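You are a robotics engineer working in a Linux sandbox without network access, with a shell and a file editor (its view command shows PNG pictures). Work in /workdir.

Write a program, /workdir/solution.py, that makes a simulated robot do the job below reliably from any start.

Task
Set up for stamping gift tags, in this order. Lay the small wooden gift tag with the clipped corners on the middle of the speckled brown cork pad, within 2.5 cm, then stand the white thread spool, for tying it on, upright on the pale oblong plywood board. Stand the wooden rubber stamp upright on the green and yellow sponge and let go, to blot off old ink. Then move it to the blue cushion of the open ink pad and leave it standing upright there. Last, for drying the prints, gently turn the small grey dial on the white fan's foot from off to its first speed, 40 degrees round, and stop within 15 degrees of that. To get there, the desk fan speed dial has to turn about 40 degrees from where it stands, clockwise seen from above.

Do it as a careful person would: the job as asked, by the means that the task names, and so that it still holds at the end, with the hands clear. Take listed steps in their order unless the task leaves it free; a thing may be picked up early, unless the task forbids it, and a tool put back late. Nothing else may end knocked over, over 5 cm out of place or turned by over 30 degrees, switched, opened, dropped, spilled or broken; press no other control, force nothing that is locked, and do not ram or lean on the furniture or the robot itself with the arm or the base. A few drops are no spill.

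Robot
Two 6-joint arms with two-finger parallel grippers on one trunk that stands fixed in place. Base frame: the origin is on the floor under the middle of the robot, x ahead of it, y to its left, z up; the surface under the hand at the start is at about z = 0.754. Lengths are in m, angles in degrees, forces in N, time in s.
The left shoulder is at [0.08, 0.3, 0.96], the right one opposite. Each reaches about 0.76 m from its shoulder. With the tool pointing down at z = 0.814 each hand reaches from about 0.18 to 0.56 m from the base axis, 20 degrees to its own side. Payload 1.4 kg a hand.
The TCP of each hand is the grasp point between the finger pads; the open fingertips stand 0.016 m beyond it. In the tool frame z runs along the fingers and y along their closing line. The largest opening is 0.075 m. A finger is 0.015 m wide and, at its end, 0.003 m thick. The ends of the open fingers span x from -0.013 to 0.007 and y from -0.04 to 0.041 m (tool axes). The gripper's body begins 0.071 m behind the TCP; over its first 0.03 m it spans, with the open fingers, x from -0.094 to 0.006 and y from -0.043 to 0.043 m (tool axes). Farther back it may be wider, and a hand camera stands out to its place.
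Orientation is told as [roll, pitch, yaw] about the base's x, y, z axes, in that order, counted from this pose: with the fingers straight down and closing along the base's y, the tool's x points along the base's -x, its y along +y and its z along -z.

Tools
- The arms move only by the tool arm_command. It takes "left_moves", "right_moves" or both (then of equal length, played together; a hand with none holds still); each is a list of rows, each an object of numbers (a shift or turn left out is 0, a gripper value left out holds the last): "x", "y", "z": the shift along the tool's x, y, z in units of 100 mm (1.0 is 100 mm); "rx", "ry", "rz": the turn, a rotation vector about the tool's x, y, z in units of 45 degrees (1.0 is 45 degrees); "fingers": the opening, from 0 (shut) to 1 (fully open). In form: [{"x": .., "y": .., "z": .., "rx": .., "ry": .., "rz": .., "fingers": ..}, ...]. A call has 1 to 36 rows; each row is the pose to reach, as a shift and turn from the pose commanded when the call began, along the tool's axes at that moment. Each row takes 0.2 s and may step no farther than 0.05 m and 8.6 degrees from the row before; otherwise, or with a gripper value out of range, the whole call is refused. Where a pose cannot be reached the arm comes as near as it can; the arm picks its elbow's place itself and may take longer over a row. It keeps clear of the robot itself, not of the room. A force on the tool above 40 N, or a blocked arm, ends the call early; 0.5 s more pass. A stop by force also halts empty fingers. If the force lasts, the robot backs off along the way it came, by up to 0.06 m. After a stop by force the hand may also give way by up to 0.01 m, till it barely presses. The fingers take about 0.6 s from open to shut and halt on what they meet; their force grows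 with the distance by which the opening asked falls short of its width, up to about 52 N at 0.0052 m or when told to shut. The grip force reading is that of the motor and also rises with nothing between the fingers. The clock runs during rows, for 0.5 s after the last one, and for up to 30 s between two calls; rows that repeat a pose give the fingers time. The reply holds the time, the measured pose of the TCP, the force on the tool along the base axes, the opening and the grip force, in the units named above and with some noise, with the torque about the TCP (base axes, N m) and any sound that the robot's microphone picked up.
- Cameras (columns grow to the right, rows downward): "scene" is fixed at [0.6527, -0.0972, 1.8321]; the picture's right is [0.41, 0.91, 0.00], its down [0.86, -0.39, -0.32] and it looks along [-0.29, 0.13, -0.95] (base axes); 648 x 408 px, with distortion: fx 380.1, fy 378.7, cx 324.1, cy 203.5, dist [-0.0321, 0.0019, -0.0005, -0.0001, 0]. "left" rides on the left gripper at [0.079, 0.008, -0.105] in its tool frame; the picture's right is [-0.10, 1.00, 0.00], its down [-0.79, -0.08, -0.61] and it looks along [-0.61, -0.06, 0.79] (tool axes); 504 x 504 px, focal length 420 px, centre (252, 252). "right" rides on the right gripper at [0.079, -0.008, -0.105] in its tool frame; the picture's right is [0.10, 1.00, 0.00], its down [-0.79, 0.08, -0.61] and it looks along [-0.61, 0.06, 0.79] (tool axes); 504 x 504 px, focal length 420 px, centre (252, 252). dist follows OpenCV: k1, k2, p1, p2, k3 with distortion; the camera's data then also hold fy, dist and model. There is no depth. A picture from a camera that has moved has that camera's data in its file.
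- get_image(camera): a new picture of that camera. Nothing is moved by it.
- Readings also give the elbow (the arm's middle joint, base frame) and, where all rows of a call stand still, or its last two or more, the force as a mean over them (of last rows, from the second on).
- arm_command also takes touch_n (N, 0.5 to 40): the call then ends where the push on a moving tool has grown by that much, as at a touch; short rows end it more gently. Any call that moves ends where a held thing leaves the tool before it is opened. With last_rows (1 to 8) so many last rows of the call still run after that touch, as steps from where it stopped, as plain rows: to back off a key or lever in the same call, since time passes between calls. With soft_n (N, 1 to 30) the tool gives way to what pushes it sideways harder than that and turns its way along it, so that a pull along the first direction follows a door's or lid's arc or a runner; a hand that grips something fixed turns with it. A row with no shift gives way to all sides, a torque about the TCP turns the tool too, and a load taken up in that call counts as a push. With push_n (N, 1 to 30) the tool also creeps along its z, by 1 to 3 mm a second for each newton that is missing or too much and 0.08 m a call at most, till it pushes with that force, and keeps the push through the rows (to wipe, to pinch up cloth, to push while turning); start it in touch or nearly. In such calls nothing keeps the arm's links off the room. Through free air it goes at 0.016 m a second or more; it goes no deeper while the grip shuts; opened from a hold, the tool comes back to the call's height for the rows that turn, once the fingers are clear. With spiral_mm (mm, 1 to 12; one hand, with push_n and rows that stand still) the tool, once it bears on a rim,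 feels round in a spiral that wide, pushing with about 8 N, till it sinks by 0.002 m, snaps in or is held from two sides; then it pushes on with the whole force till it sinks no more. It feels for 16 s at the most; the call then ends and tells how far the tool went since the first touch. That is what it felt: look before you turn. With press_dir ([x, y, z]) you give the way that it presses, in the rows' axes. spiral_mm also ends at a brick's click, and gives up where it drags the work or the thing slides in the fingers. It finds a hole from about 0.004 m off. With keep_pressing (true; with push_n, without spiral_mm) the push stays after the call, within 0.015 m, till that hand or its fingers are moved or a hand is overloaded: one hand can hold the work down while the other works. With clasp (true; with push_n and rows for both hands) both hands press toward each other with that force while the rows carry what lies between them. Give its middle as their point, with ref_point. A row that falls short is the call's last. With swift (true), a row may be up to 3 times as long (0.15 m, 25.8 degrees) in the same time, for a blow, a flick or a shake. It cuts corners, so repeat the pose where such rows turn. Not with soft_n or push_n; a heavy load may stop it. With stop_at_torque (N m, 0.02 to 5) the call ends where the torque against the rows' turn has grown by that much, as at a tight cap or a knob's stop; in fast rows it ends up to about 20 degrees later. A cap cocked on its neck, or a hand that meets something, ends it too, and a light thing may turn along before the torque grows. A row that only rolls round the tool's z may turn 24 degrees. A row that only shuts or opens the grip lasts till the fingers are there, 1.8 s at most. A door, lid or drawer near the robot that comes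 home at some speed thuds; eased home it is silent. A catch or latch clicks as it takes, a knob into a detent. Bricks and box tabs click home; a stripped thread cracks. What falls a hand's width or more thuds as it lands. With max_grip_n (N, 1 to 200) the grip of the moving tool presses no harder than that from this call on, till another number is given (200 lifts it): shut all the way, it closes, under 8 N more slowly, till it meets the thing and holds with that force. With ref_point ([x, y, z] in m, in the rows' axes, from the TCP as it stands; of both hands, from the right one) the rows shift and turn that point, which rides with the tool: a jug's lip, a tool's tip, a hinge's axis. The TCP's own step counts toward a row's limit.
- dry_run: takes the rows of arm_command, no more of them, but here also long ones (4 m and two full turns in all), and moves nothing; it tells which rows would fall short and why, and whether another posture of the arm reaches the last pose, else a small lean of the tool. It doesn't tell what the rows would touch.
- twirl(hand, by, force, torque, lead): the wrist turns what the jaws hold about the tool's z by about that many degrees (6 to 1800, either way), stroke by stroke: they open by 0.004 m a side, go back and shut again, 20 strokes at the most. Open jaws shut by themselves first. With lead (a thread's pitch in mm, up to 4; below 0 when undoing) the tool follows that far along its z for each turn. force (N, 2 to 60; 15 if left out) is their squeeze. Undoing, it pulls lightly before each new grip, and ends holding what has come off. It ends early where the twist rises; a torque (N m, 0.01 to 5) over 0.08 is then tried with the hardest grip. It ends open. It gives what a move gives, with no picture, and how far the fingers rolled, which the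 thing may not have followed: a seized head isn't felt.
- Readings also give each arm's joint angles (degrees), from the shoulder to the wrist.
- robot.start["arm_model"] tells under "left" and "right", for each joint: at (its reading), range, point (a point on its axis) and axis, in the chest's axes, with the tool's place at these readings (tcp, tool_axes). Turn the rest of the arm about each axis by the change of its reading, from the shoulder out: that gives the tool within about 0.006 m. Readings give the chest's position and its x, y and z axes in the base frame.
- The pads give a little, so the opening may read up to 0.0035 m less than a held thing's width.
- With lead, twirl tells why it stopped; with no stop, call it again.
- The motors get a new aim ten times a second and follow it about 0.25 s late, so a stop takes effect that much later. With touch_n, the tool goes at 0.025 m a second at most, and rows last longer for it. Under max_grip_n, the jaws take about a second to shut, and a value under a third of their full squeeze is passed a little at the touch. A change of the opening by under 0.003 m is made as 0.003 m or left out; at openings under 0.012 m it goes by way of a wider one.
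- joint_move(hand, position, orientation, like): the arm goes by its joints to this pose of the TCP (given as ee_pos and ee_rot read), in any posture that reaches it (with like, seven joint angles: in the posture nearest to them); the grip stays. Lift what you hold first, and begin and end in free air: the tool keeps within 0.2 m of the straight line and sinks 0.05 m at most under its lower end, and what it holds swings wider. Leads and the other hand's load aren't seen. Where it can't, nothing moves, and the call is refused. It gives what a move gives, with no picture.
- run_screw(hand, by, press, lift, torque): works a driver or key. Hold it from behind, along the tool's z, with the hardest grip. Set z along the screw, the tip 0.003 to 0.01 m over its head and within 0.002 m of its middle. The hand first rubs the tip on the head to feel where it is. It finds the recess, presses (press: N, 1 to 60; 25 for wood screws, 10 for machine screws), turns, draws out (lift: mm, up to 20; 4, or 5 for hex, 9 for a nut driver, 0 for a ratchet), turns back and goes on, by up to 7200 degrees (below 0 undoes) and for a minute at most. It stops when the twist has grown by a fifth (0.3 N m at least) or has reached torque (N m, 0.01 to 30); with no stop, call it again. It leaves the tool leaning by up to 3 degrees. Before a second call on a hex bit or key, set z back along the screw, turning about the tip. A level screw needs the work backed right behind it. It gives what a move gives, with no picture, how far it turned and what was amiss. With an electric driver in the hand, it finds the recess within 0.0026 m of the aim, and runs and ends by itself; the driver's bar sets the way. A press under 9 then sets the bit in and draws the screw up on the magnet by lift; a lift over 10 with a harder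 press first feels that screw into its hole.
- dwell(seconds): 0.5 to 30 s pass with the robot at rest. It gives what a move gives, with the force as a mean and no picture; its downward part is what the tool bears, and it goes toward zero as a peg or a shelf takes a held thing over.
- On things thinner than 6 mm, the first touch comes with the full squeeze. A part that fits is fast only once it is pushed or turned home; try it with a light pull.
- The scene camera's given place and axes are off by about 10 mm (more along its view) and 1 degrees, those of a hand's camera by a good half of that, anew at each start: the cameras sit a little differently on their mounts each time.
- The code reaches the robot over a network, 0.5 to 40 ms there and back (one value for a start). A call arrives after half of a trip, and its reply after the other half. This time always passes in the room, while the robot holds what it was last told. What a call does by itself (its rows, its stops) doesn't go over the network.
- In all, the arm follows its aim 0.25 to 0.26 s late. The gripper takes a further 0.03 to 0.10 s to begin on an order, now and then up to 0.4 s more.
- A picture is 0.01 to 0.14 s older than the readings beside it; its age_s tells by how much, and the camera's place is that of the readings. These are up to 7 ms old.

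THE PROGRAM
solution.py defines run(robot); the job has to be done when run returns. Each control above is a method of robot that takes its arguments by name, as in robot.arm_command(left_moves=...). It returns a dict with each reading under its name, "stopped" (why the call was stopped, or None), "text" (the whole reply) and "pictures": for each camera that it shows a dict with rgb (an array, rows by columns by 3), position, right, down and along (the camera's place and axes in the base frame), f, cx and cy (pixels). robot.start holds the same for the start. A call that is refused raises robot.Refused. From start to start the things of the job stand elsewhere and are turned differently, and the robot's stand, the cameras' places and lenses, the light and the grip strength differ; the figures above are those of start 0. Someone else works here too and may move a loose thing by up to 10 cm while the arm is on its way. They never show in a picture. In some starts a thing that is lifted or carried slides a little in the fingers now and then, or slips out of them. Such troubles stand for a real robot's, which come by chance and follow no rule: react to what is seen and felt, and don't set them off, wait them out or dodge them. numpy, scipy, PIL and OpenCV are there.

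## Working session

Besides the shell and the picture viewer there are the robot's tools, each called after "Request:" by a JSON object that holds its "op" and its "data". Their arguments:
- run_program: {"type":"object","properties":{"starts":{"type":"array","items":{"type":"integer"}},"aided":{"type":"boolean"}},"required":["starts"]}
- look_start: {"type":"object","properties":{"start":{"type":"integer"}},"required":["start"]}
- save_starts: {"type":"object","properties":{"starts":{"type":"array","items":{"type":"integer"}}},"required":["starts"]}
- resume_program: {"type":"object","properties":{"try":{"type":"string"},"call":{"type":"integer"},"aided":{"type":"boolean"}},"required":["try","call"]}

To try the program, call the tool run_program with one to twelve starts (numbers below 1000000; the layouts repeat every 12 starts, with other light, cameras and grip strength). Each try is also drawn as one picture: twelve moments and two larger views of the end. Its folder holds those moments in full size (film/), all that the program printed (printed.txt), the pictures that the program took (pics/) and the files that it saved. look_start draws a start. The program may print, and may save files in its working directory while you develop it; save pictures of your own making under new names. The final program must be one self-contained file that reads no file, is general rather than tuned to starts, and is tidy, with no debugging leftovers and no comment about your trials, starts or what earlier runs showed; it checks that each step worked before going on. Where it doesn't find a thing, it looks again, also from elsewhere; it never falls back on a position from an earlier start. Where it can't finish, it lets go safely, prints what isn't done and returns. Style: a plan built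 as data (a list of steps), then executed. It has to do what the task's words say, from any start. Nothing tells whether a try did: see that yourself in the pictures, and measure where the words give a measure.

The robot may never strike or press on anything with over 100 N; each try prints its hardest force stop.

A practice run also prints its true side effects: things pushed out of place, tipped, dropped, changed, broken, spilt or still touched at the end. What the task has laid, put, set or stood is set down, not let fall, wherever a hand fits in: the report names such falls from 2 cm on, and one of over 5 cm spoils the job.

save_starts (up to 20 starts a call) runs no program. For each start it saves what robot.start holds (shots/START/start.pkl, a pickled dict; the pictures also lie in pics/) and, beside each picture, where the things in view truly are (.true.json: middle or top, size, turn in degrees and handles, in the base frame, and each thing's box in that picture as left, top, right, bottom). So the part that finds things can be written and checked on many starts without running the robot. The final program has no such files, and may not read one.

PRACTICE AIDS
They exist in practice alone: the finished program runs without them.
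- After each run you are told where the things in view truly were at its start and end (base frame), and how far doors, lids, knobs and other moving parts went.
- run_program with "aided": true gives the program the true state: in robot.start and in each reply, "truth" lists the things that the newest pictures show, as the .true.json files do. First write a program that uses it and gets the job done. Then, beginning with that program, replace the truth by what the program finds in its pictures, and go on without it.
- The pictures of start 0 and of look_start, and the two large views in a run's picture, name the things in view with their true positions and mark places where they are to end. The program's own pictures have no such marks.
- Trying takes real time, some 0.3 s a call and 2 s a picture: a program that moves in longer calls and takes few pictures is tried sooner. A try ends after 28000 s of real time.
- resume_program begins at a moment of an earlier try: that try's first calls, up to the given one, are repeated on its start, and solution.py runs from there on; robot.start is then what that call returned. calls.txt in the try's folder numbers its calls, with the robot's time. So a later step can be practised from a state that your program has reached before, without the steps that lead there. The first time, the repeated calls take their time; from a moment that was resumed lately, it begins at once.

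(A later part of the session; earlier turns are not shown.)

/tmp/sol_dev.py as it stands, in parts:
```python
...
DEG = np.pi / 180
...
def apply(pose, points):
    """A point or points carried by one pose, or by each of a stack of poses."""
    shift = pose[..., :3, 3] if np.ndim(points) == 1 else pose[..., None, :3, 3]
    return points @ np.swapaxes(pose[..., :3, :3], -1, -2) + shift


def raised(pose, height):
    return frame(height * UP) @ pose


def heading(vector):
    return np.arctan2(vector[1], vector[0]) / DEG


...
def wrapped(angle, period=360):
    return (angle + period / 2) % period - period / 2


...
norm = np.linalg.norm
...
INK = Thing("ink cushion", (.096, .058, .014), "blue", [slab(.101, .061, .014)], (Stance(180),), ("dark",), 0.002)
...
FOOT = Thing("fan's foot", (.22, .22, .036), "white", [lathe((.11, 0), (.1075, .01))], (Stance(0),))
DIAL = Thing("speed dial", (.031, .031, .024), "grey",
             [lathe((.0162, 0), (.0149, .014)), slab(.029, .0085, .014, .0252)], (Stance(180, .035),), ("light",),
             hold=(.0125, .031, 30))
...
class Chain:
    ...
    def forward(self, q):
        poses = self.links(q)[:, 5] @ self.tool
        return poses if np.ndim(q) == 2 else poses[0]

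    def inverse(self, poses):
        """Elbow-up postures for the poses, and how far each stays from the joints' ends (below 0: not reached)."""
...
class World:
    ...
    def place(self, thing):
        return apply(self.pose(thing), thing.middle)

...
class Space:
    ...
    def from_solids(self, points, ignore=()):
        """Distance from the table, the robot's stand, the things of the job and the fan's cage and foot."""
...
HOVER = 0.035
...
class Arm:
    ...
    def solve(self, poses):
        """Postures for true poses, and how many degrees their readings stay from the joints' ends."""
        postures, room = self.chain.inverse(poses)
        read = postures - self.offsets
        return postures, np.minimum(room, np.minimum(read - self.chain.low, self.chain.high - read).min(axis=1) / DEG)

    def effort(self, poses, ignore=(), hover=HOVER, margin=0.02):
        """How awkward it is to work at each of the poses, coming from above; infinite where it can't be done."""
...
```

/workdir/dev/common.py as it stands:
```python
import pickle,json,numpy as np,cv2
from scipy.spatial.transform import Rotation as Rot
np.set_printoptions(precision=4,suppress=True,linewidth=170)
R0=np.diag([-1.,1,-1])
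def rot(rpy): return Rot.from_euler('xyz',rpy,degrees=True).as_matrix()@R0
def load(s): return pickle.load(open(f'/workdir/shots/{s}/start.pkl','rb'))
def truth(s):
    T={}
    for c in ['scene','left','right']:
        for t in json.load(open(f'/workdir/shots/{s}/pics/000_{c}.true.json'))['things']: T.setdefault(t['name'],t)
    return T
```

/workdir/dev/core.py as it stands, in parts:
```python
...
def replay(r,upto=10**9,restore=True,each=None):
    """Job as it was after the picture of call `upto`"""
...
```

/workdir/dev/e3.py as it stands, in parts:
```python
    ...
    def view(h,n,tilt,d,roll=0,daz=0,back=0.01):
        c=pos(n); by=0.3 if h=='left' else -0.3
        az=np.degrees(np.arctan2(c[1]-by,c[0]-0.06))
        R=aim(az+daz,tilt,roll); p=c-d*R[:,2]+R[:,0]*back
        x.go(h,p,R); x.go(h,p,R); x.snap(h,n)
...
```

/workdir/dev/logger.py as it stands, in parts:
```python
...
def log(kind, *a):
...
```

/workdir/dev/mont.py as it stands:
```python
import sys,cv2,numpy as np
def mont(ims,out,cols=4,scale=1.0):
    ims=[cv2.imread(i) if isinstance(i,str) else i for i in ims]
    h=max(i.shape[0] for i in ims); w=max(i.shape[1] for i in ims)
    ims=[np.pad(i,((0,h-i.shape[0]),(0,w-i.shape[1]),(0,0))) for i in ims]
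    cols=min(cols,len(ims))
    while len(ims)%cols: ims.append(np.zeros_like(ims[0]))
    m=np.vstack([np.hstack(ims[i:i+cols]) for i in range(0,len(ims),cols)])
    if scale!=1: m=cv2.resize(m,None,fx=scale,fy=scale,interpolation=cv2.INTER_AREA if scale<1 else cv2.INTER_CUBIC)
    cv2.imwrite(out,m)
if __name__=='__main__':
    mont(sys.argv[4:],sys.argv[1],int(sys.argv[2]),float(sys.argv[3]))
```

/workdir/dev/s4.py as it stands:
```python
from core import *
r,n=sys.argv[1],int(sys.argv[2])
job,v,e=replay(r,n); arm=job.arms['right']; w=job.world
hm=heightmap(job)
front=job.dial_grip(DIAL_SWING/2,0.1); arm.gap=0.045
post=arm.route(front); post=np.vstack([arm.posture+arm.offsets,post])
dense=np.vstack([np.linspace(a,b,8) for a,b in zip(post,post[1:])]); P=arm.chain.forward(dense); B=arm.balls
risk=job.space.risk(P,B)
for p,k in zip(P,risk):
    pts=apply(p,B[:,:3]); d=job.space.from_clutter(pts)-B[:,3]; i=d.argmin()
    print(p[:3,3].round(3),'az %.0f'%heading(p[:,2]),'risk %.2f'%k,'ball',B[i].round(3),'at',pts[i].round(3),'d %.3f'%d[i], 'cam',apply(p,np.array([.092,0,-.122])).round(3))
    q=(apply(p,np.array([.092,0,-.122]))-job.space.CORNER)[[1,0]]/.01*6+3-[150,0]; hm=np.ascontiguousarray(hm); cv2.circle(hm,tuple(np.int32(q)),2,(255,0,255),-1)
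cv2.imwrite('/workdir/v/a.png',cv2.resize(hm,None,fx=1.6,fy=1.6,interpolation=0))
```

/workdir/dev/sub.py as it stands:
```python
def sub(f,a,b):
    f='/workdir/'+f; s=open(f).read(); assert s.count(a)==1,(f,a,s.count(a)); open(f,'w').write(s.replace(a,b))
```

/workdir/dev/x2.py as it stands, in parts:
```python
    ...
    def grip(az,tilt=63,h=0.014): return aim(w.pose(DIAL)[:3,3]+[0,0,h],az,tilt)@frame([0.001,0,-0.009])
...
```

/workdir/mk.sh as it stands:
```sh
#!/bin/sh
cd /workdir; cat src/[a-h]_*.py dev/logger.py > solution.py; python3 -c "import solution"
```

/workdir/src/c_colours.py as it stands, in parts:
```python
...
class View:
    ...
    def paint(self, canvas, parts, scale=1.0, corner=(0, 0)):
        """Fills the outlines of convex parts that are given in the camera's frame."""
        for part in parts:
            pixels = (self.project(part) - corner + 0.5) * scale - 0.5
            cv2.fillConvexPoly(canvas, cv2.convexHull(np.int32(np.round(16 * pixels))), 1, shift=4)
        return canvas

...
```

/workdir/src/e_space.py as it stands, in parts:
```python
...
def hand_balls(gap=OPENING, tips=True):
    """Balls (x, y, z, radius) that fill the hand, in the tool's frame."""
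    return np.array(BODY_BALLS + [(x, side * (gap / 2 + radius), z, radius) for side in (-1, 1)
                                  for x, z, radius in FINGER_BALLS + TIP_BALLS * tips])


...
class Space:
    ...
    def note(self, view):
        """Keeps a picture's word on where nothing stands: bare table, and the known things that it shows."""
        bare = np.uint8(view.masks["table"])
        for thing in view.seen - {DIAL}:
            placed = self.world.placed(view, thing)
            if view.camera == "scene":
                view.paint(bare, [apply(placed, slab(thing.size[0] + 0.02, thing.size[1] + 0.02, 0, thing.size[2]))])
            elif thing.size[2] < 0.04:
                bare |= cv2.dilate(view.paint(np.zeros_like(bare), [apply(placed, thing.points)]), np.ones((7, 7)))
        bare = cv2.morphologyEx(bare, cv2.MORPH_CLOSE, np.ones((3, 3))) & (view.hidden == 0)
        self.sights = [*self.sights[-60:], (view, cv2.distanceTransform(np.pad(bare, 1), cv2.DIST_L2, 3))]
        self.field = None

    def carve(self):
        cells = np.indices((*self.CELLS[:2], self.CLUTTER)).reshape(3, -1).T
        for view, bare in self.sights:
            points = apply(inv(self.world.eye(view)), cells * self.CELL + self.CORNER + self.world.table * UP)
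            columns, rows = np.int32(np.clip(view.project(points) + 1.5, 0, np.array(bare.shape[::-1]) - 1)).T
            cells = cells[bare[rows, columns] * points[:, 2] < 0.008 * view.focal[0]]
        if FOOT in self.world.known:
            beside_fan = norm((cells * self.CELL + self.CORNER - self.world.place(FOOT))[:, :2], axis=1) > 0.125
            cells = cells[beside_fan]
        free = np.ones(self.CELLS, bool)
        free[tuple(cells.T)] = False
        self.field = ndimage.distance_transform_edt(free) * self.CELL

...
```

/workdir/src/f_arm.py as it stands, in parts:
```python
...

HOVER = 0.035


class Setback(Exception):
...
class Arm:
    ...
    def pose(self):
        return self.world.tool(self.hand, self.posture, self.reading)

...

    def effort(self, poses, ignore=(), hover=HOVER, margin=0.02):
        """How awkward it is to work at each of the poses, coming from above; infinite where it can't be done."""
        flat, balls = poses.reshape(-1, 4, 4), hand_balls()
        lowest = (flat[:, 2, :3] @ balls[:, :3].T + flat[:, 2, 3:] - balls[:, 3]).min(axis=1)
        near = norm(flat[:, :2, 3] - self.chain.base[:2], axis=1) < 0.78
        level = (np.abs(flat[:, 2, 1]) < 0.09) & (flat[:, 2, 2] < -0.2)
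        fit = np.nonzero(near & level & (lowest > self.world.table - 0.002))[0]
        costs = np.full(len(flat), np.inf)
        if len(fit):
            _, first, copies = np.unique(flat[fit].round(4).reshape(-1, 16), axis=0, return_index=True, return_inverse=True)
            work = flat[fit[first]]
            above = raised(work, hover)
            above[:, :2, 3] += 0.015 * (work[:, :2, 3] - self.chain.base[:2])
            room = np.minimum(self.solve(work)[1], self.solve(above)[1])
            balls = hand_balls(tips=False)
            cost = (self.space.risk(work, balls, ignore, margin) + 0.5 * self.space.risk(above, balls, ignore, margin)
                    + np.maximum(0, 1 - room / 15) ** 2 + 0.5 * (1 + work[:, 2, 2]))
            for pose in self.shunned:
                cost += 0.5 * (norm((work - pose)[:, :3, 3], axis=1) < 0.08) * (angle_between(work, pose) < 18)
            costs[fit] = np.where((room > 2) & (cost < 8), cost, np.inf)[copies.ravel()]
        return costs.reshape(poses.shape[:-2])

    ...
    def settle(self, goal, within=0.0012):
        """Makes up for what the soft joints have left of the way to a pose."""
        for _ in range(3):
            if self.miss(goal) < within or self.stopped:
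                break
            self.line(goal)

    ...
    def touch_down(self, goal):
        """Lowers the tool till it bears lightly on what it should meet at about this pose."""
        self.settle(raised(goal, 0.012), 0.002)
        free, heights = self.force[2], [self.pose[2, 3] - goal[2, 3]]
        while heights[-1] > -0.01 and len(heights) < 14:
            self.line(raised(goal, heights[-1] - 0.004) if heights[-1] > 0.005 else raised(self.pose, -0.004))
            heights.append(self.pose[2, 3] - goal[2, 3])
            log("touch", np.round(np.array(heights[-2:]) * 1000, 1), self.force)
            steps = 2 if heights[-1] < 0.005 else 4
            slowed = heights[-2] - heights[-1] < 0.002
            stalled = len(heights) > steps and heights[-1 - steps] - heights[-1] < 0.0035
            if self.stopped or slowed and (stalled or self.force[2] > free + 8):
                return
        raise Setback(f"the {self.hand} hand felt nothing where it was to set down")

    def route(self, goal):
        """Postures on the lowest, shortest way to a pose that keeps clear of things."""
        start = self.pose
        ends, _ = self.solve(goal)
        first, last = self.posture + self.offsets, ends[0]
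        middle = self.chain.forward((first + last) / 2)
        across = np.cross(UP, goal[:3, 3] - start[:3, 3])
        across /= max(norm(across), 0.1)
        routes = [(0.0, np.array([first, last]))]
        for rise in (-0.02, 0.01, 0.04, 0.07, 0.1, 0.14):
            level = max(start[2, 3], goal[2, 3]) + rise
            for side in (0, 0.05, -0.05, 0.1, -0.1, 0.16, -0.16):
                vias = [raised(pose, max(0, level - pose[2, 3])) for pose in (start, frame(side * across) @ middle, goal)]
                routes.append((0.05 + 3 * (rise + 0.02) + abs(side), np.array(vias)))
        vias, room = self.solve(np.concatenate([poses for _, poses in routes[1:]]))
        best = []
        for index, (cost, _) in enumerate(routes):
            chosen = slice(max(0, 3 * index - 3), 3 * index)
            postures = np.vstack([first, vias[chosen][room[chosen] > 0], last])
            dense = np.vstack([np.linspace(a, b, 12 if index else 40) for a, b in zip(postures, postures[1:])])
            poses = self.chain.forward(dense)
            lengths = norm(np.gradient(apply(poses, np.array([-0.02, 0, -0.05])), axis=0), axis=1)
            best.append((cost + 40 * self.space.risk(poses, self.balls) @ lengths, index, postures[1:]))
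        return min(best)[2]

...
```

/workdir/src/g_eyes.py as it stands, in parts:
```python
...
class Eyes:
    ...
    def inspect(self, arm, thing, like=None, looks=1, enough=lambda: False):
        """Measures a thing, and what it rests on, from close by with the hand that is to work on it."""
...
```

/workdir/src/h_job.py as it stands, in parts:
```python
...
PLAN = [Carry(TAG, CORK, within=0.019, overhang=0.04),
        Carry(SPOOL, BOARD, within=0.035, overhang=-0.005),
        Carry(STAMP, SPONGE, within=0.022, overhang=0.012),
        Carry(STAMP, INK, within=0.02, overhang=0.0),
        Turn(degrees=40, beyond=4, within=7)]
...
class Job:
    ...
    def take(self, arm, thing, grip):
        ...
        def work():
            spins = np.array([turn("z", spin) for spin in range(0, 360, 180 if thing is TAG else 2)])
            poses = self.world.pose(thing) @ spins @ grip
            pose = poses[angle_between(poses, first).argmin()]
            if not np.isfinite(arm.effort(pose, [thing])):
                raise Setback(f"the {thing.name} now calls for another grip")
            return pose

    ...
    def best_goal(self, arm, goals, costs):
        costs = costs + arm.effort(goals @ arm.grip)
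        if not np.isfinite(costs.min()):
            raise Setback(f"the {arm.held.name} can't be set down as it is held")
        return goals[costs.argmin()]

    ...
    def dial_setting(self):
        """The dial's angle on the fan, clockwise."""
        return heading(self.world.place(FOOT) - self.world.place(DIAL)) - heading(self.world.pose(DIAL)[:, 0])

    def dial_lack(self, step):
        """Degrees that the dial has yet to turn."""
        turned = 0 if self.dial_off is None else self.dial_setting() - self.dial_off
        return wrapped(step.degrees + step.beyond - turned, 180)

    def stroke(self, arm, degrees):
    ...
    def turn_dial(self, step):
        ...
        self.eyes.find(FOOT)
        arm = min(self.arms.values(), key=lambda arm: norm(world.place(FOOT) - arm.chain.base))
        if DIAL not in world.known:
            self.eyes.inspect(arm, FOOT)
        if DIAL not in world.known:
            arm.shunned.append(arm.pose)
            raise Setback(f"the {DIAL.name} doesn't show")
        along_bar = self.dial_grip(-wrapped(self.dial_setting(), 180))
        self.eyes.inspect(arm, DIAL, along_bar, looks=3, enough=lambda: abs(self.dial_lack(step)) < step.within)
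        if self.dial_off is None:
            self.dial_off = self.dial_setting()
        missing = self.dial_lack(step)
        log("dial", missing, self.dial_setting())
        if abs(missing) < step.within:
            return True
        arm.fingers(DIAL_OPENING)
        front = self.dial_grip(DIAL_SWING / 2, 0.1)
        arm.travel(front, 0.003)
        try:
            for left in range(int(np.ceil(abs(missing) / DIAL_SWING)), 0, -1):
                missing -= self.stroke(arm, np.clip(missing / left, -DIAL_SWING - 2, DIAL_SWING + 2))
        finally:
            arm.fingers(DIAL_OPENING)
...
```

View /workdir/v/a.png

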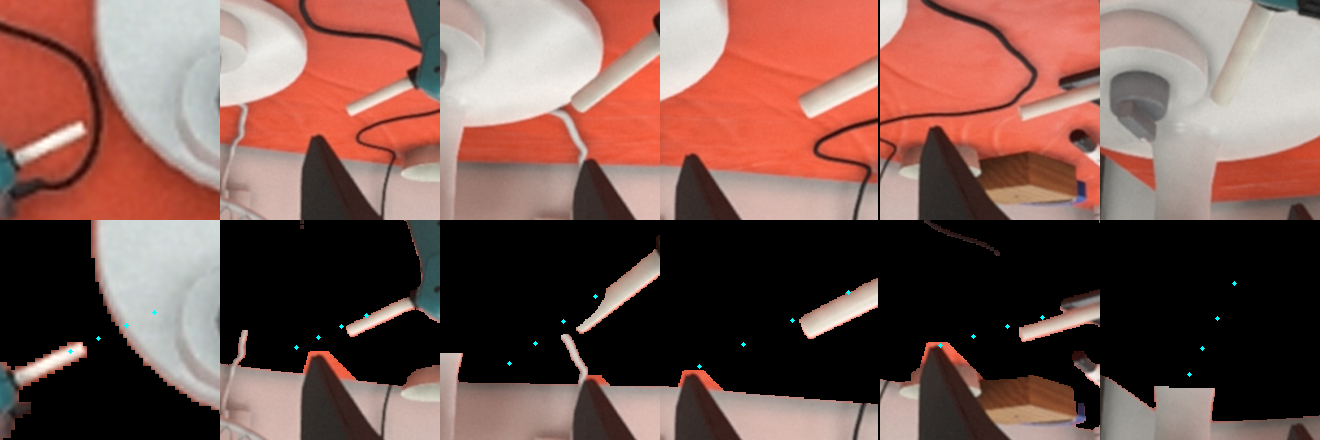

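```bash
cd /workdir/dev && python3 - <<'EOF'
from sub import sub
sub('src/e_space.py','''        for thing in view.seen - {DIAL}:
''','''        for thing in view.seen - {FOOT, DIAL}:
''')
sub('src/e_space.py','''                bare |= cv2.dilate(view.paint(np.zeros_like(bare), [apply(placed, thing.points)]), np.ones((7, 7)))
''','''                own = view.paint(np.zeros_like(bare), [apply(placed, thing.points)]) & view.masks[thing.colour]
                bare |= cv2.dilate(own, np.ones((9, 9)))
''')
sub('src/f_arm.py','''            best.append((cost + 40 * self.space.risk(poses, self.balls) @ lengths, index, postures[1:]))
''','''            risks = self.space.risk(poses, self.balls, margin=0.025 if self.held else 0.04)
            best.append((cost + 40 * risks @ lengths, index, postures[1:]))
''')
sub('src/h_job.py','''        self.eyes.inspect(arm, DIAL, along_bar, looks=3, enough=lambda: abs(self.dial_lack(step)) < step.within)
        if self.dial_off is None:
            self.dial_off = self.dial_setting()
''','''        if self.dial_off is None:
            self.eyes.inspect(arm, DIAL, along_bar, looks=2)
            self.dial_off = self.dial_setting()
        else:
            self.eyes.inspect(arm, DIAL, along_bar, looks=3, enough=lambda: abs(self.dial_lack(step)) < step.within)
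''')
sub('src/h_job.py','''        turned = 0 if self.dial_off is None else self.dial_setting() - self.dial_off
        return wrapped(step.degrees + step.beyond - turned, 180)
''','''        return wrapped(step.degrees + step.beyond - (self.dial_setting() - self.dial_off), 180)
''')
EOF
python3 s4.py 022_start16 160 | cut -c1-170; cd ..;  grep -v "touch\|holds" runs/022_start17/trace.txt | sed 's/ true\[.*//' | cut -c1-190 | awk '/plywood board\.$/{f=1} /ink cushion\.$/{f=0} f'; grep -h HELD runs/022*/trace.txt | sed 's/.*HELD/HELD/' | awk '{print $(NF-2), $NF}' | sort | uniq -c | sort -k2 -n | tail -8
```

```text
[ 0.538 -0.11   0.914] az -28 risk 0.00 ball [0.002 0.024 0.014 0.002] at [ 0.557 -0.092  0.903] d 0.037 cam [ 0.408 -0.039  0.949]
[ 0.538 -0.11   0.915] az -28 risk 0.00 ball [0.002 0.024 0.014 0.002] at [ 0.557 -0.092  0.903] d 0.037 cam [ 0.408 -0.039  0.949]
[ 0.538 -0.11   0.915] az -28 risk 0.00 ball [0.002 0.024 0.014 0.002] at [ 0.556 -0.092  0.903] d 0.037 cam [ 0.408 -0.039  0.949]
[ 0.538 -0.11   0.915] az -28 risk 0.00 ball [0.002 0.024 0.014 0.002] at [ 0.556 -0.092  0.903] d 0.037 cam [ 0.408 -0.039  0.95 ]
[ 0.538 -0.11   0.915] az -28 risk 0.00 ball [0.002 0.024 0.014 0.002] at [ 0.556 -0.092  0.903] d 0.038 cam [ 0.408 -0.039  0.95 ]
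[ 0.538 -0.11   0.915] az -28 risk 0.00 ball [0.002 0.024 0.014 0.002] at [ 0.556 -0.092  0.903] d 0.038 cam [ 0.407 -0.039  0.95 ]
[ 0.538 -0.11   0.915] az -28 risk 0.00 ball [0.002 0.024 0.014 0.002] at [ 0.556 -0.092  0.903] d 0.038 cam [ 0.407 -0.038  0.95 ]
[ 0.538 -0.11   0.915] az -28 risk 0.00 ball [0.002 0.024 0.014 0.002] at [ 0.556 -0.092  0.903] d 0.038 cam [ 0.407 -0.038  0.95 ]
[ 0.538 -0.11   0.915] az -28 risk 0.00 ball [0.002 0.024 0.014 0.002] at [ 0.556 -0.092  0.903] d 0.038 cam [ 0.407 -0.038  0.95 ]
[ 0.536 -0.117  0.912] az -24 risk 0.00 ball [0.002 0.024 0.014 0.002] at [ 0.553 -0.098  0.901] d 0.035 cam [ 0.402 -0.052  0.946]
[ 0.532 -0.125  0.909] az -20 risk 0.00 ball [0.002 0.024 0.014 0.002] at [ 0.549 -0.105  0.898] d 0.034 cam [ 0.395 -0.066  0.941]
[ 0.527 -0.133  0.906] az -17 risk 0.00 ball [0.002 0.024 0.014 0.002] at [ 0.543 -0.112  0.896] d 0.033 cam [ 0.386 -0.08   0.935]
[ 0.52  -0.142  0.903] az -13 risk 0.00 ball [0.002 0.024 0.014 0.002] at [ 0.536 -0.12   0.894] d 0.035 cam [ 0.377 -0.096  0.929]
[ 0.512 -0.151  0.9  ] az -10 risk 0.00 ball [0.002 0.024 0.014 0.002] at [ 0.527 -0.129  0.892] d 0.038 cam [ 0.366 -0.111  0.922]
[ 0.502 -0.16   0.898] az -7 risk 0.00 ball [ 0.002 -0.026  0.     0.004] at [ 0.495 -0.185  0.893] d 0.042 cam [ 0.354 -0.127  0.914]
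[ 0.492 -0.17   0.895] az -4 risk 0.00 ball [ 0.002 -0.026  0.     0.004] at [ 0.485 -0.195  0.89 ] d 0.031 cam [ 0.341 -0.144  0.906]
[ 0.492 -0.17   0.895] az -4 risk 0.00 ball [ 0.002 -0.026  0.     0.004] at [ 0.485 -0.195  0.89 ] d 0.031 cam [ 0.341 -0.144  0.906]
[ 0.504 -0.171  0.893] az -2 risk 0.00 ball [ 0.    -0.03  -0.02   0.007] at [ 0.484 -0.2    0.902] d 0.036 cam [ 0.352 -0.152  0.898]
[ 0.516 -0.174  0.892] az -0 risk 0.00 ball [ 0.    -0.03  -0.02   0.007] at [ 0.497 -0.203  0.9  ] d 0.040 cam [ 0.363 -0.161  0.89 ]
[ 0.527 -0.177  0.891] az 2 risk 0.00 ball [-0.006 -0.024  0.014  0.002] at [ 0.541 -0.201  0.886] d 0.043 cam [ 0.374 -0.17   0.882]
[ 0.538 -0.181  0.891] az 4 risk 0.00 ball [ 0.002 -0.024  0.014  0.002] at [ 0.549 -0.204  0.88 ] d 0.034 cam [ 0.386 -0.181  0.875]
[ 0.548 -0.185  0.892] az 5 risk 0.00 ball [ 0.092  0.    -0.122  0.015] at [ 0.397 -0.191  0.868] d 0.020 cam [ 0.397 -0.191  0.868]
[ 0.557 -0.19   0.893] az 6 risk 0.43 ball [ 0.092  0.    -0.122  0.015] at [ 0.408 -0.202  0.861] d 0.008 cam [ 0.408 -0.202  0.861]
[ 0.566 -0.195  0.895] az 7 risk 0.63 ball [ 0.092  0.    -0.122  0.015] at [ 0.42  -0.214  0.855] d 0.005 cam [ 0.42  -0.214  0.855]
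[ 0.566 -0.195  0.895] az 7 risk 0.63 ball [ 0.092  0.    -0.122  0.015] at [ 0.42  -0.214  0.855] d 0.005 cam [ 0.42  -0.214  0.855]
[ 0.567 -0.195  0.888] az 7 risk 0.61 ball [ 0.092  0.    -0.122  0.015] at [ 0.42  -0.214  0.848] d 0.005 cam [ 0.42  -0.214  0.848]
[ 0.567 -0.195  0.881] az 7 risk 0.66 ball [ 0.092  0.    -0.122  0.015] at [ 0.421 -0.214  0.842] d 0.005 cam [ 0.421 -0.214  0.842]
[ 0.567 -0.195  0.874] az 7 risk 0.97 ball [ 0.055  0.    -0.125  0.013] at [ 0.432 -0.212  0.87 ] d 0.003 cam [ 0.421 -0.214  0.835]
[ 0.567 -0.195  0.868] az 7 risk 1.27 ball [ 0.055  0.    -0.125  0.013] at [ 0.432 -0.212  0.863] d 0.000 cam [ 0.421 -0.214  0.828]
[ 0.567 -0.195  0.861] az 7 risk 1.22 ball [ 0.055  0.    -0.125  0.013] at [ 0.432 -0.213  0.857] d 0.001 cam [ 0.421 -0.214  0.821]
[ 0.567 -0.195  0.854] az 7 risk 1.34 ball [ 0.055  0.    -0.125  0.013] at [ 0.431 -0.213  0.85 ] d -0.000 cam [ 0.42  -0.214  0.814]
[ 0.566 -0.195  0.847] az 7 risk 1.63 ball [ 0.055  0.    -0.125  0.013] at [ 0.431 -0.213  0.843] d -0.003 cam [ 0.42  -0.214  0.808]
Done: put the thread spool on the plywood board.
[87 19s] choose 0.28 right put (0.296,0.008,0.853 az13 t25)
[91 20s] right (0.286,0.005,0.860 az12 t9)  sponge*:5,-0 cushion:3,2
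[94 21s] right (0.336,-0.204,0.888 az-38 t20)  stamp*:7,0
[94 23s] choose 0.1 right put (0.297,0.010,0.856 az-7 t-10)
[97 23s] right (0.370,-0.235,0.857 az127 t-11)  stamp*:5,3
[98 23s] take (0.368,-0.231,0.823 az127 t-10) err [ 0.5 -0.6  0.2] 0.4deg f [ 0.8 -0.1  1.6] gap 0.075
[101 23s] right (0.363,-0.233,0.850 az127 t-10)  MISSED-sponge HELD true-pred [-6. -3. -1.] tilt 0 yaw 0
[101 24s] glance 1.0 0.8
[104 24s] right (0.319,-0.028,0.890 az-7 t-10)  sponge*:5,1 HELD true-pred [-3. -2. -7.] tilt 1 yaw 0
[106 24s] right (0.299,0.011,0.888 az-6 t-10)  sponge*:5,2 HELD true-pred [-3. -3. -7.] tilt 1 yaw -0
[112 25s] put (0.298,0.011,0.854 az-6 t-10) err [ 5.1 12.4  1.7] 3.4deg f [3.9 4.1 4.4] gap 0.0295
[116 25s] right (0.274,0.014,0.930 az-8 t9)  sponge*:6,1 cushion:2,3 stamp*:6,2
[116 28s] choose 0.06 left put (0.299,0.007,0.856 az53 t0)
[119 29s] left (0.310,0.028,0.905 az-127 t1)  MISSED-sponge stamp*:5,2
[119 31s] choose 0.06 left put (0.299,0.007,0.856 az53 t0)
[123 32s] left (0.311,0.036,0.891 az-128 t1)  stamp*:5,2
[125 32s] take (0.312,0.036,0.858 az-128 t-0) err [-0.4  1.3 -1. ] 0.1deg f [-0.4  1.3  0.9] gap 0.0747
[128 32s] left (0.309,0.041,0.881 az-128 t-2)  MISSED-sponge HELD true-pred [-5. -2. -5.] tilt 1 yaw -0
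[128 32s] glance 1.0 0.64
[131 33s] left (0.319,-0.015,0.893 az53 t-0)  sponge*:5,2 HELD true-pred [-5. -1. -7.] tilt 3 yaw 0
[134 33s] left (0.298,0.007,0.890 az53 t0)  sponge*:5,2 HELD true-pred [-4. -1. -8.] tilt 3 yaw -0
[139 34s] put (0.298,0.007,0.855 az53 t0) err [ 2.1 -0.8  3.5] 0.6deg f [0.6 0.4 4.3] gap 0.0301
[143 34s] left (0.303,0.013,0.902 az50 t0)  sponge*:5,2 stamp*:6,3
Done: put the rubber stamp on the sponge.
[143 35s] choose 0.06 left put (0.550,0.062,0.835 az-21 t20)
[146 36s] left (0.511,0.082,0.862 az-26 t19)  cushion*:1,4
[149 36s] left (0.271,-0.004,0.923 az31 t20)  sponge*:7,3 spool:4,3 stamp*:7,3
[149 38s] choose 0.06 left put (0.550,0.063,0.835 az-31 t20)
[154 38s] left (0.304,0.015,0.887 az23 t19)  cushion:2,4 stamp*:7,3
[156 38s] take (0.305,0.014,0.854 az23 t20) err [-0.3  0.2 -0.6] 0.2deg f [-0.4 -0.5  0.8] gap 0.0747
[159 38s] left (0.303,0.017,0.876 az23 t20)  MISSED-cushion HELD true-pred [-7. -3. -3.] tilt 1 yaw 0
[159 39s] glance 1.0 0.68
[162 39s] left (0.509,0.044,0.873 az-31 t20)  cushion*:4,4 HELD true-pred [-5. -4. -2.] tilt 0 yaw 0
[165 39s] left (0.553,0.064,0.868 az-31 t19)  cushion*:4,4 HELD true-pred [-4. -4. -1.] tilt 1 yaw 0
Setback: the rubber stamp can't be set down as it is held.
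[175 40s] put (0.451,0.023,0.820 az-110 t20) err [ 1.4 -0.4 -0.6] 0.1deg f [ 5.2 -2.4  4.6] gap 0.0298
[177 41s] choose 0.09 left put (0.553,0.061,0.834 az-1 t25)
[180 41s] left (0.536,0.066,0.844 az-16 t21)  cushion*:6,4
[183 42s] left (0.447,0.030,0.866 az-75 t9)  stamp*:2,-0
[183 44s] choose 0.09 left put (0.555,0.064,0.834 az-51 t25)
[187 44s] left (0.451,0.015,0.854 az50 t24)  cushion:6,4 spool:4,2 stamp*:6,5
[189 45s] take (0.455,0.021,0.821 az50 t25) err [ 0.2 -0.5 -0.7] 0.3deg f [-0.1  0.4  1.6] gap 0.0748
[192 45s] left (0.452,0.025,0.839 az50 t25)  cushion*:6,5 HELD true-pred [-5. -5. -2.] tilt 2 yaw 1
[192 45s] glance 1.0 0.76
[194 46s] left (0.514,0.046,0.867 az-51 t24)  cushion*:6,4 HELD true-pred [-7. -3. -1.] tilt 2 yaw 1
[197 46s] left (0.557,0.063,0.867 az-52 t25)  cushion*:6,4 HELD true-pred [-6. -4. -1.] tilt 0 yaw 1
[203 47s] put (0.556,0.063,0.831 az-51 t25) err [-0.3 -0.4 -1.1] 0.3deg f [ 1.1 -0.9  2.9] gap 0.0294
[207 47s] left (0.537,0.095,0.903 az-55 t20)  cushion*:6,7 stamp*:7,4 foot
      1 2 -90
      2 2 -12
      2 2 -27
      3 2 0
      3 2 2
      5 2 1
      1 3 0
      2 3 -0
```

View /workdir/v/a.png

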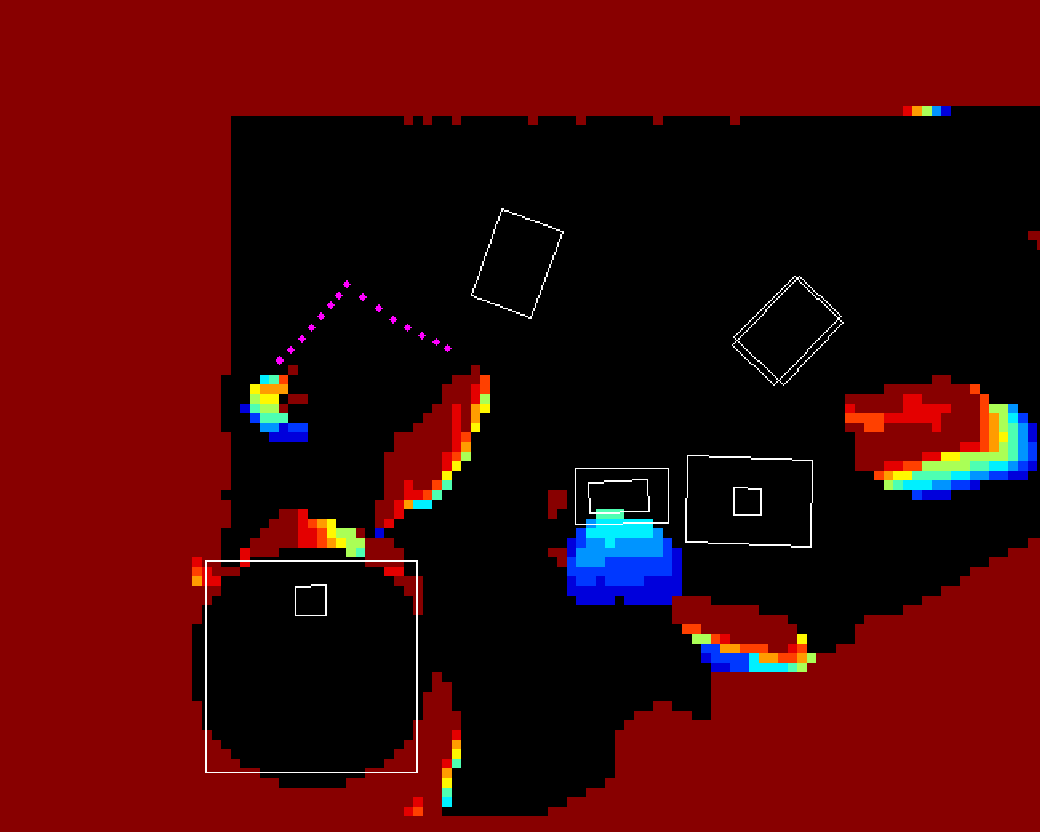

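```bash
cd /workdir/dev && python3 - <<'EOF'
from sub import sub
sub('src/e_space.py','axis=1) > 0.125','axis=1) > 0.145')
EOF
sed -n '/^\[106 /,/^\[116 /p' ../runs/022_start17/trace.txt | cut -c1-170; cat > s7.py <<'EOF'
from core import *
for n in (162,165):
    job,v,e=replay('022_start17',n); arm=job.arms['left']; w=job.world
    goals,costs=job.goals(PLAN[3]); P=goals@arm.grip
    print(n,'grip',arm.grip.round(3),'goals',len(goals),'effort',arm.effort(P).round(2))
    print('level',P[:,2,1].round(3),'az',[round(heading(p[:,2])) for p in P],'room',arm.solve(P)[1].round(0))
    print('risk',job.space.risk(P,hand_balls(tips=False)).round(2), w.belief[INK].round(3), [t.name for t in w.known])
EOF
python3 s7.py
```

```text
[106 24s] right (0.299,0.011,0.888 az-6 t-10)  sponge*:5,2 HELD true-pred [-3. -3. -7.] tilt 1 yaw -0
[109 25s] touch [12.3  7.5] [-1.8 -2.1  0.8]
[110 25s] touch [7.5 3.6] [1.5 1.7 1.2]
[111 25s] touch [3.6 2.7] [2.9 2.  3.2]
[112 25s] touch [2.7 1.7] [3.9 4.1 4.4]
[112 25s] put (0.298,0.011,0.854 az-6 t-10) err [ 5.1 12.4  1.7] 3.4deg f [3.9 4.1 4.4] gap 0.0295
[116 25s] right (0.274,0.014,0.930 az-8 t9)  sponge*:6,1 cushion:2,3 stamp*:6,2
162 grip [[-0.814  0.5    0.296 -0.003]
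 [ 0.469  0.866 -0.173  0.002]
 [-0.343 -0.002 -0.939  0.059]
 [ 0.     0.     0.     1.   ]] goals 6 effort [0.08 0.04  inf  inf  inf  inf]
level [-0.002 -0.002 -0.002 -0.002 -0.002 -0.002] az [-31, -21, 139, 149, 159, -41] room [34. 34. -1. -1. -1. 32.]
risk [0. 0. 0. 0. 0. 0.] [ 0.556  0.061 -0.001 -0.019  0.012  0.006 -0.   ] ['sponge', 'ink cushion', 'cork pad', 'plywood board', "fan's foot", 'thread spool', 'gift tag']
165 grip [[-0.814  0.5    0.296 -0.003]
 [ 0.469  0.866 -0.173  0.002]
 [-0.343 -0.002 -0.939  0.059]
 [ 0.     0.     0.     1.   ]] goals 6 effort [inf inf inf inf inf inf]
level [-0.002 -0.002 -0.002 -0.002 -0.002 -0.002] az [-31, -21, 139, 149, 159, -41] room [33. 33. -1. -1. -1. 32.]
risk [0. 0. 0. 0. 0. 0.] [ 0.556  0.061 -0.001 -0.014  0.014  0.002  0.   ] ['sponge', 'ink cushion', 'cork pad', 'plywood board', "fan's foot", 'thread spool', 'gift tag']
```

```bash
cd /workdir/dev && cat > s7.py <<'EOF'
from core import *
job,v,e=replay('022_start17',165); arm=job.arms['left']; w=job.world
goals,costs=job.goals(PLAN[3]); P=goals@arm.grip
above=raised(P,HOVER); above[:,:2,3]+=0.015*(P[:,:2,3]-arm.chain.base[:2])
print(arm.solve(above)[1], job.space.risk(above,hand_balls(tips=False)))
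B=hand_balls(tips=False); pts=apply(above[0],B[:,:3]); d=job.space.from_solids(pts)-B[:,3]; i=d.argmin(); print(B[i],pts[i],d[i], w.place(FOOT))
EOF
python3 s7.py; sed -n 104,116p ../runs/022_start17/calls.txt
```

```text
[-1. -1. -1. -1. -1. -1.] [0. 0. 0. 0. 0. 0.]
[ 0.002  -0.0415  0.      0.004 ] [0.5377 0.0241 0.8681] 0.08924503282148209 [ 0.745  -0.2223  0.7664]
104 176.2 s get_image
105 178.1 s arm_command
106 178.1 s get_image
107 179.8 s arm_command
108 180.9 s arm_command
109 182.0 s arm_command
110 183.1 s arm_command
111 184.2 s arm_command
112 185.3 s arm_command
113 186.8 s arm_command
114 188.6 s arm_command
115 190.7 s arm_command
116 190.8 s get_image
```

```bash
cd /workdir/dev && cat >> s7.py <<'EOF'
ch=arm.chain; print('low',np.degrees(ch.low).round(),'high',np.degrees(ch.high).round()); print(ch.axes.round(2), ch.points.round(3))
for X in (P,above,raised(P,HOVER)):
    q,room=ch.inverse(X); F=ch.forward(q); print(np.degrees(q[[0,1,5]]).round(1), room, ((F-X)[[0,1,5],:3,3]*1000).round(2))
EOF
python3 s7.py
```

```text
[-1. -1. -1. -1. -1. -1.] [0. 0. 0. 0. 0. 0.]
[ 0.002  -0.0415  0.      0.004 ] [0.5377 0.0241 0.8681] 0.08924503282148209 [ 0.745  -0.2223  0.7664]
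low [-148.  -88.    2.  -88.    2. -118.] high [173. 118. 175.  88. 178. 118.]
[[ 0.    0.   -1.  ]
 [-0.    1.    0.  ]
 [-0.    1.    0.  ]
 [-0.    1.    0.  ]
 [ 1.    0.    0.  ]
 [-0.    0.01  1.  ]] [[0.06  0.3   0.919]
 [0.08  0.3   0.96 ]
 [0.199 0.301 1.196]
 [0.441 0.302 1.125]
 [0.481 0.302 1.051]
 [0.441 0.302 1.016]]
[[ 25.6  62.6  42.7  54.7  88.1  -4.9]
 [ 25.9  62.6  42.8  54.6  91.6   4.8]
 [ 25.2  63.3  41.4  56.   84.6 -14.7]] [33.2925 33.3629 -1.     -1.     -1.     31.9911] [[ 0. -0. -0.]
 [-0.  0.  0.]
 [-0.  0. -0.]]
[[ 25.6  72.6  15.   72.4  88.1  -4.9]
 [ 25.9  73.1  13.9  72.9  91.6   4.8]
 [ 25.2  76.8   6.3  77.3  84.6 -14.6]] [-1. -1. -1. -1. -1. -1.] [[-0.3   0.14 -0.1 ]
 [-0.2   0.1  -0.07]
 [-1.97  0.92 -0.66]]
[[ 25.6  63.6  32.9  63.5  88.1  -4.9]
 [ 25.9  63.5  33.   63.5  91.6   4.8]
 [ 25.2  64.6  30.9  65.2  84.6 -14.7]] [24.4558 24.5477 -1.     -1.     -1.     22.7974] [[ 0.  0. -0.]
 [-0. -0.  0.]
 [-0.  0.  0.]]
```

```bash
cd /workdir/dev && python3 - <<'EOF'
from sub import sub
sub('src/f_arm.py','''    def effort(self, poses, ignore=(), hover=HOVER, margin=0.02):
        """How awkward it is to work at each of the poses, coming from above; infinite where it can't be done."""
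''','''    def effort(self, poses, ignore=(), hover=HOVER, margin=0.02, spare=0.02):
        """How awkward it is to work at each of the poses, coming from above, with a share of the reach to spare.

        Infinite where it can't be done."""
''')
sub('src/f_arm.py','above[:, :2, 3] += 0.015 * (','above[:, :2, 3] += spare * (')
sub('src/f_arm.py','''            room = np.minimum(self.solve(work)[1], self.solve(above)[1])
''','''            postures, room = self.solve(above)
            room = np.min([room, self.solve(work)[1], postures[:, ELBOW] / DEG / 3], axis=0)
''')
sub('src/f_arm.py','''HOVER = 0.035
''','''HOVER = 0.035
ELBOW = 2
''')
sub('src/h_job.py','''arm.effort(pose, [thing])):''','''arm.effort(pose, [thing], spare=0)):''')
sub('src/h_job.py','''        costs = costs + arm.effort(goals @ arm.grip)
''','''        costs = costs + arm.effort(goals @ arm.grip, spare=0)
''')
sub('src/f_arm.py','''        while heights[-1] > -0.01 and len(heights) < 14:
''','''        for _ in range(13):
''')
sub('src/f_arm.py','''            log("touch", np.round(np.array(heights[-2:]) * 1000, 1), self.force)
''','''            log("touch", np.round(np.array(heights[-2:]) * 1000, 1), self.force, np.round((self.pose - goal)[:2, 3] * 1000, 1))
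''')
sub('src/f_arm.py','''            if self.stopped or slowed and (stalled or self.force[2] > free + 8):
                return
''','''            if slowed and heights[-1] < 0.007 and norm((self.pose - goal)[:2, 3]) > 0.006:
                self.settle(raised(goal, heights[-1] + 0.01), 0.002)
                self.settle(raised(goal, heights[-1]), 0.002)
                return
            if self.stopped or slowed and (stalled or self.force[2] > free + 8):
                return
            if heights[-1] < -0.012:
                break
''')
sub('src/f_arm.py','''        """Lowers the tool till it bears lightly on what it should meet at about this pose."""
''','''        """Lowers the tool till it bears lightly on what it should meet at about this pose.

        If the soft wrist skids sideways at the touch, it is lifted and set down again at the height just felt."""
''')
EOF
cd .. && sh mk.sh
```

```text
(no output)
```

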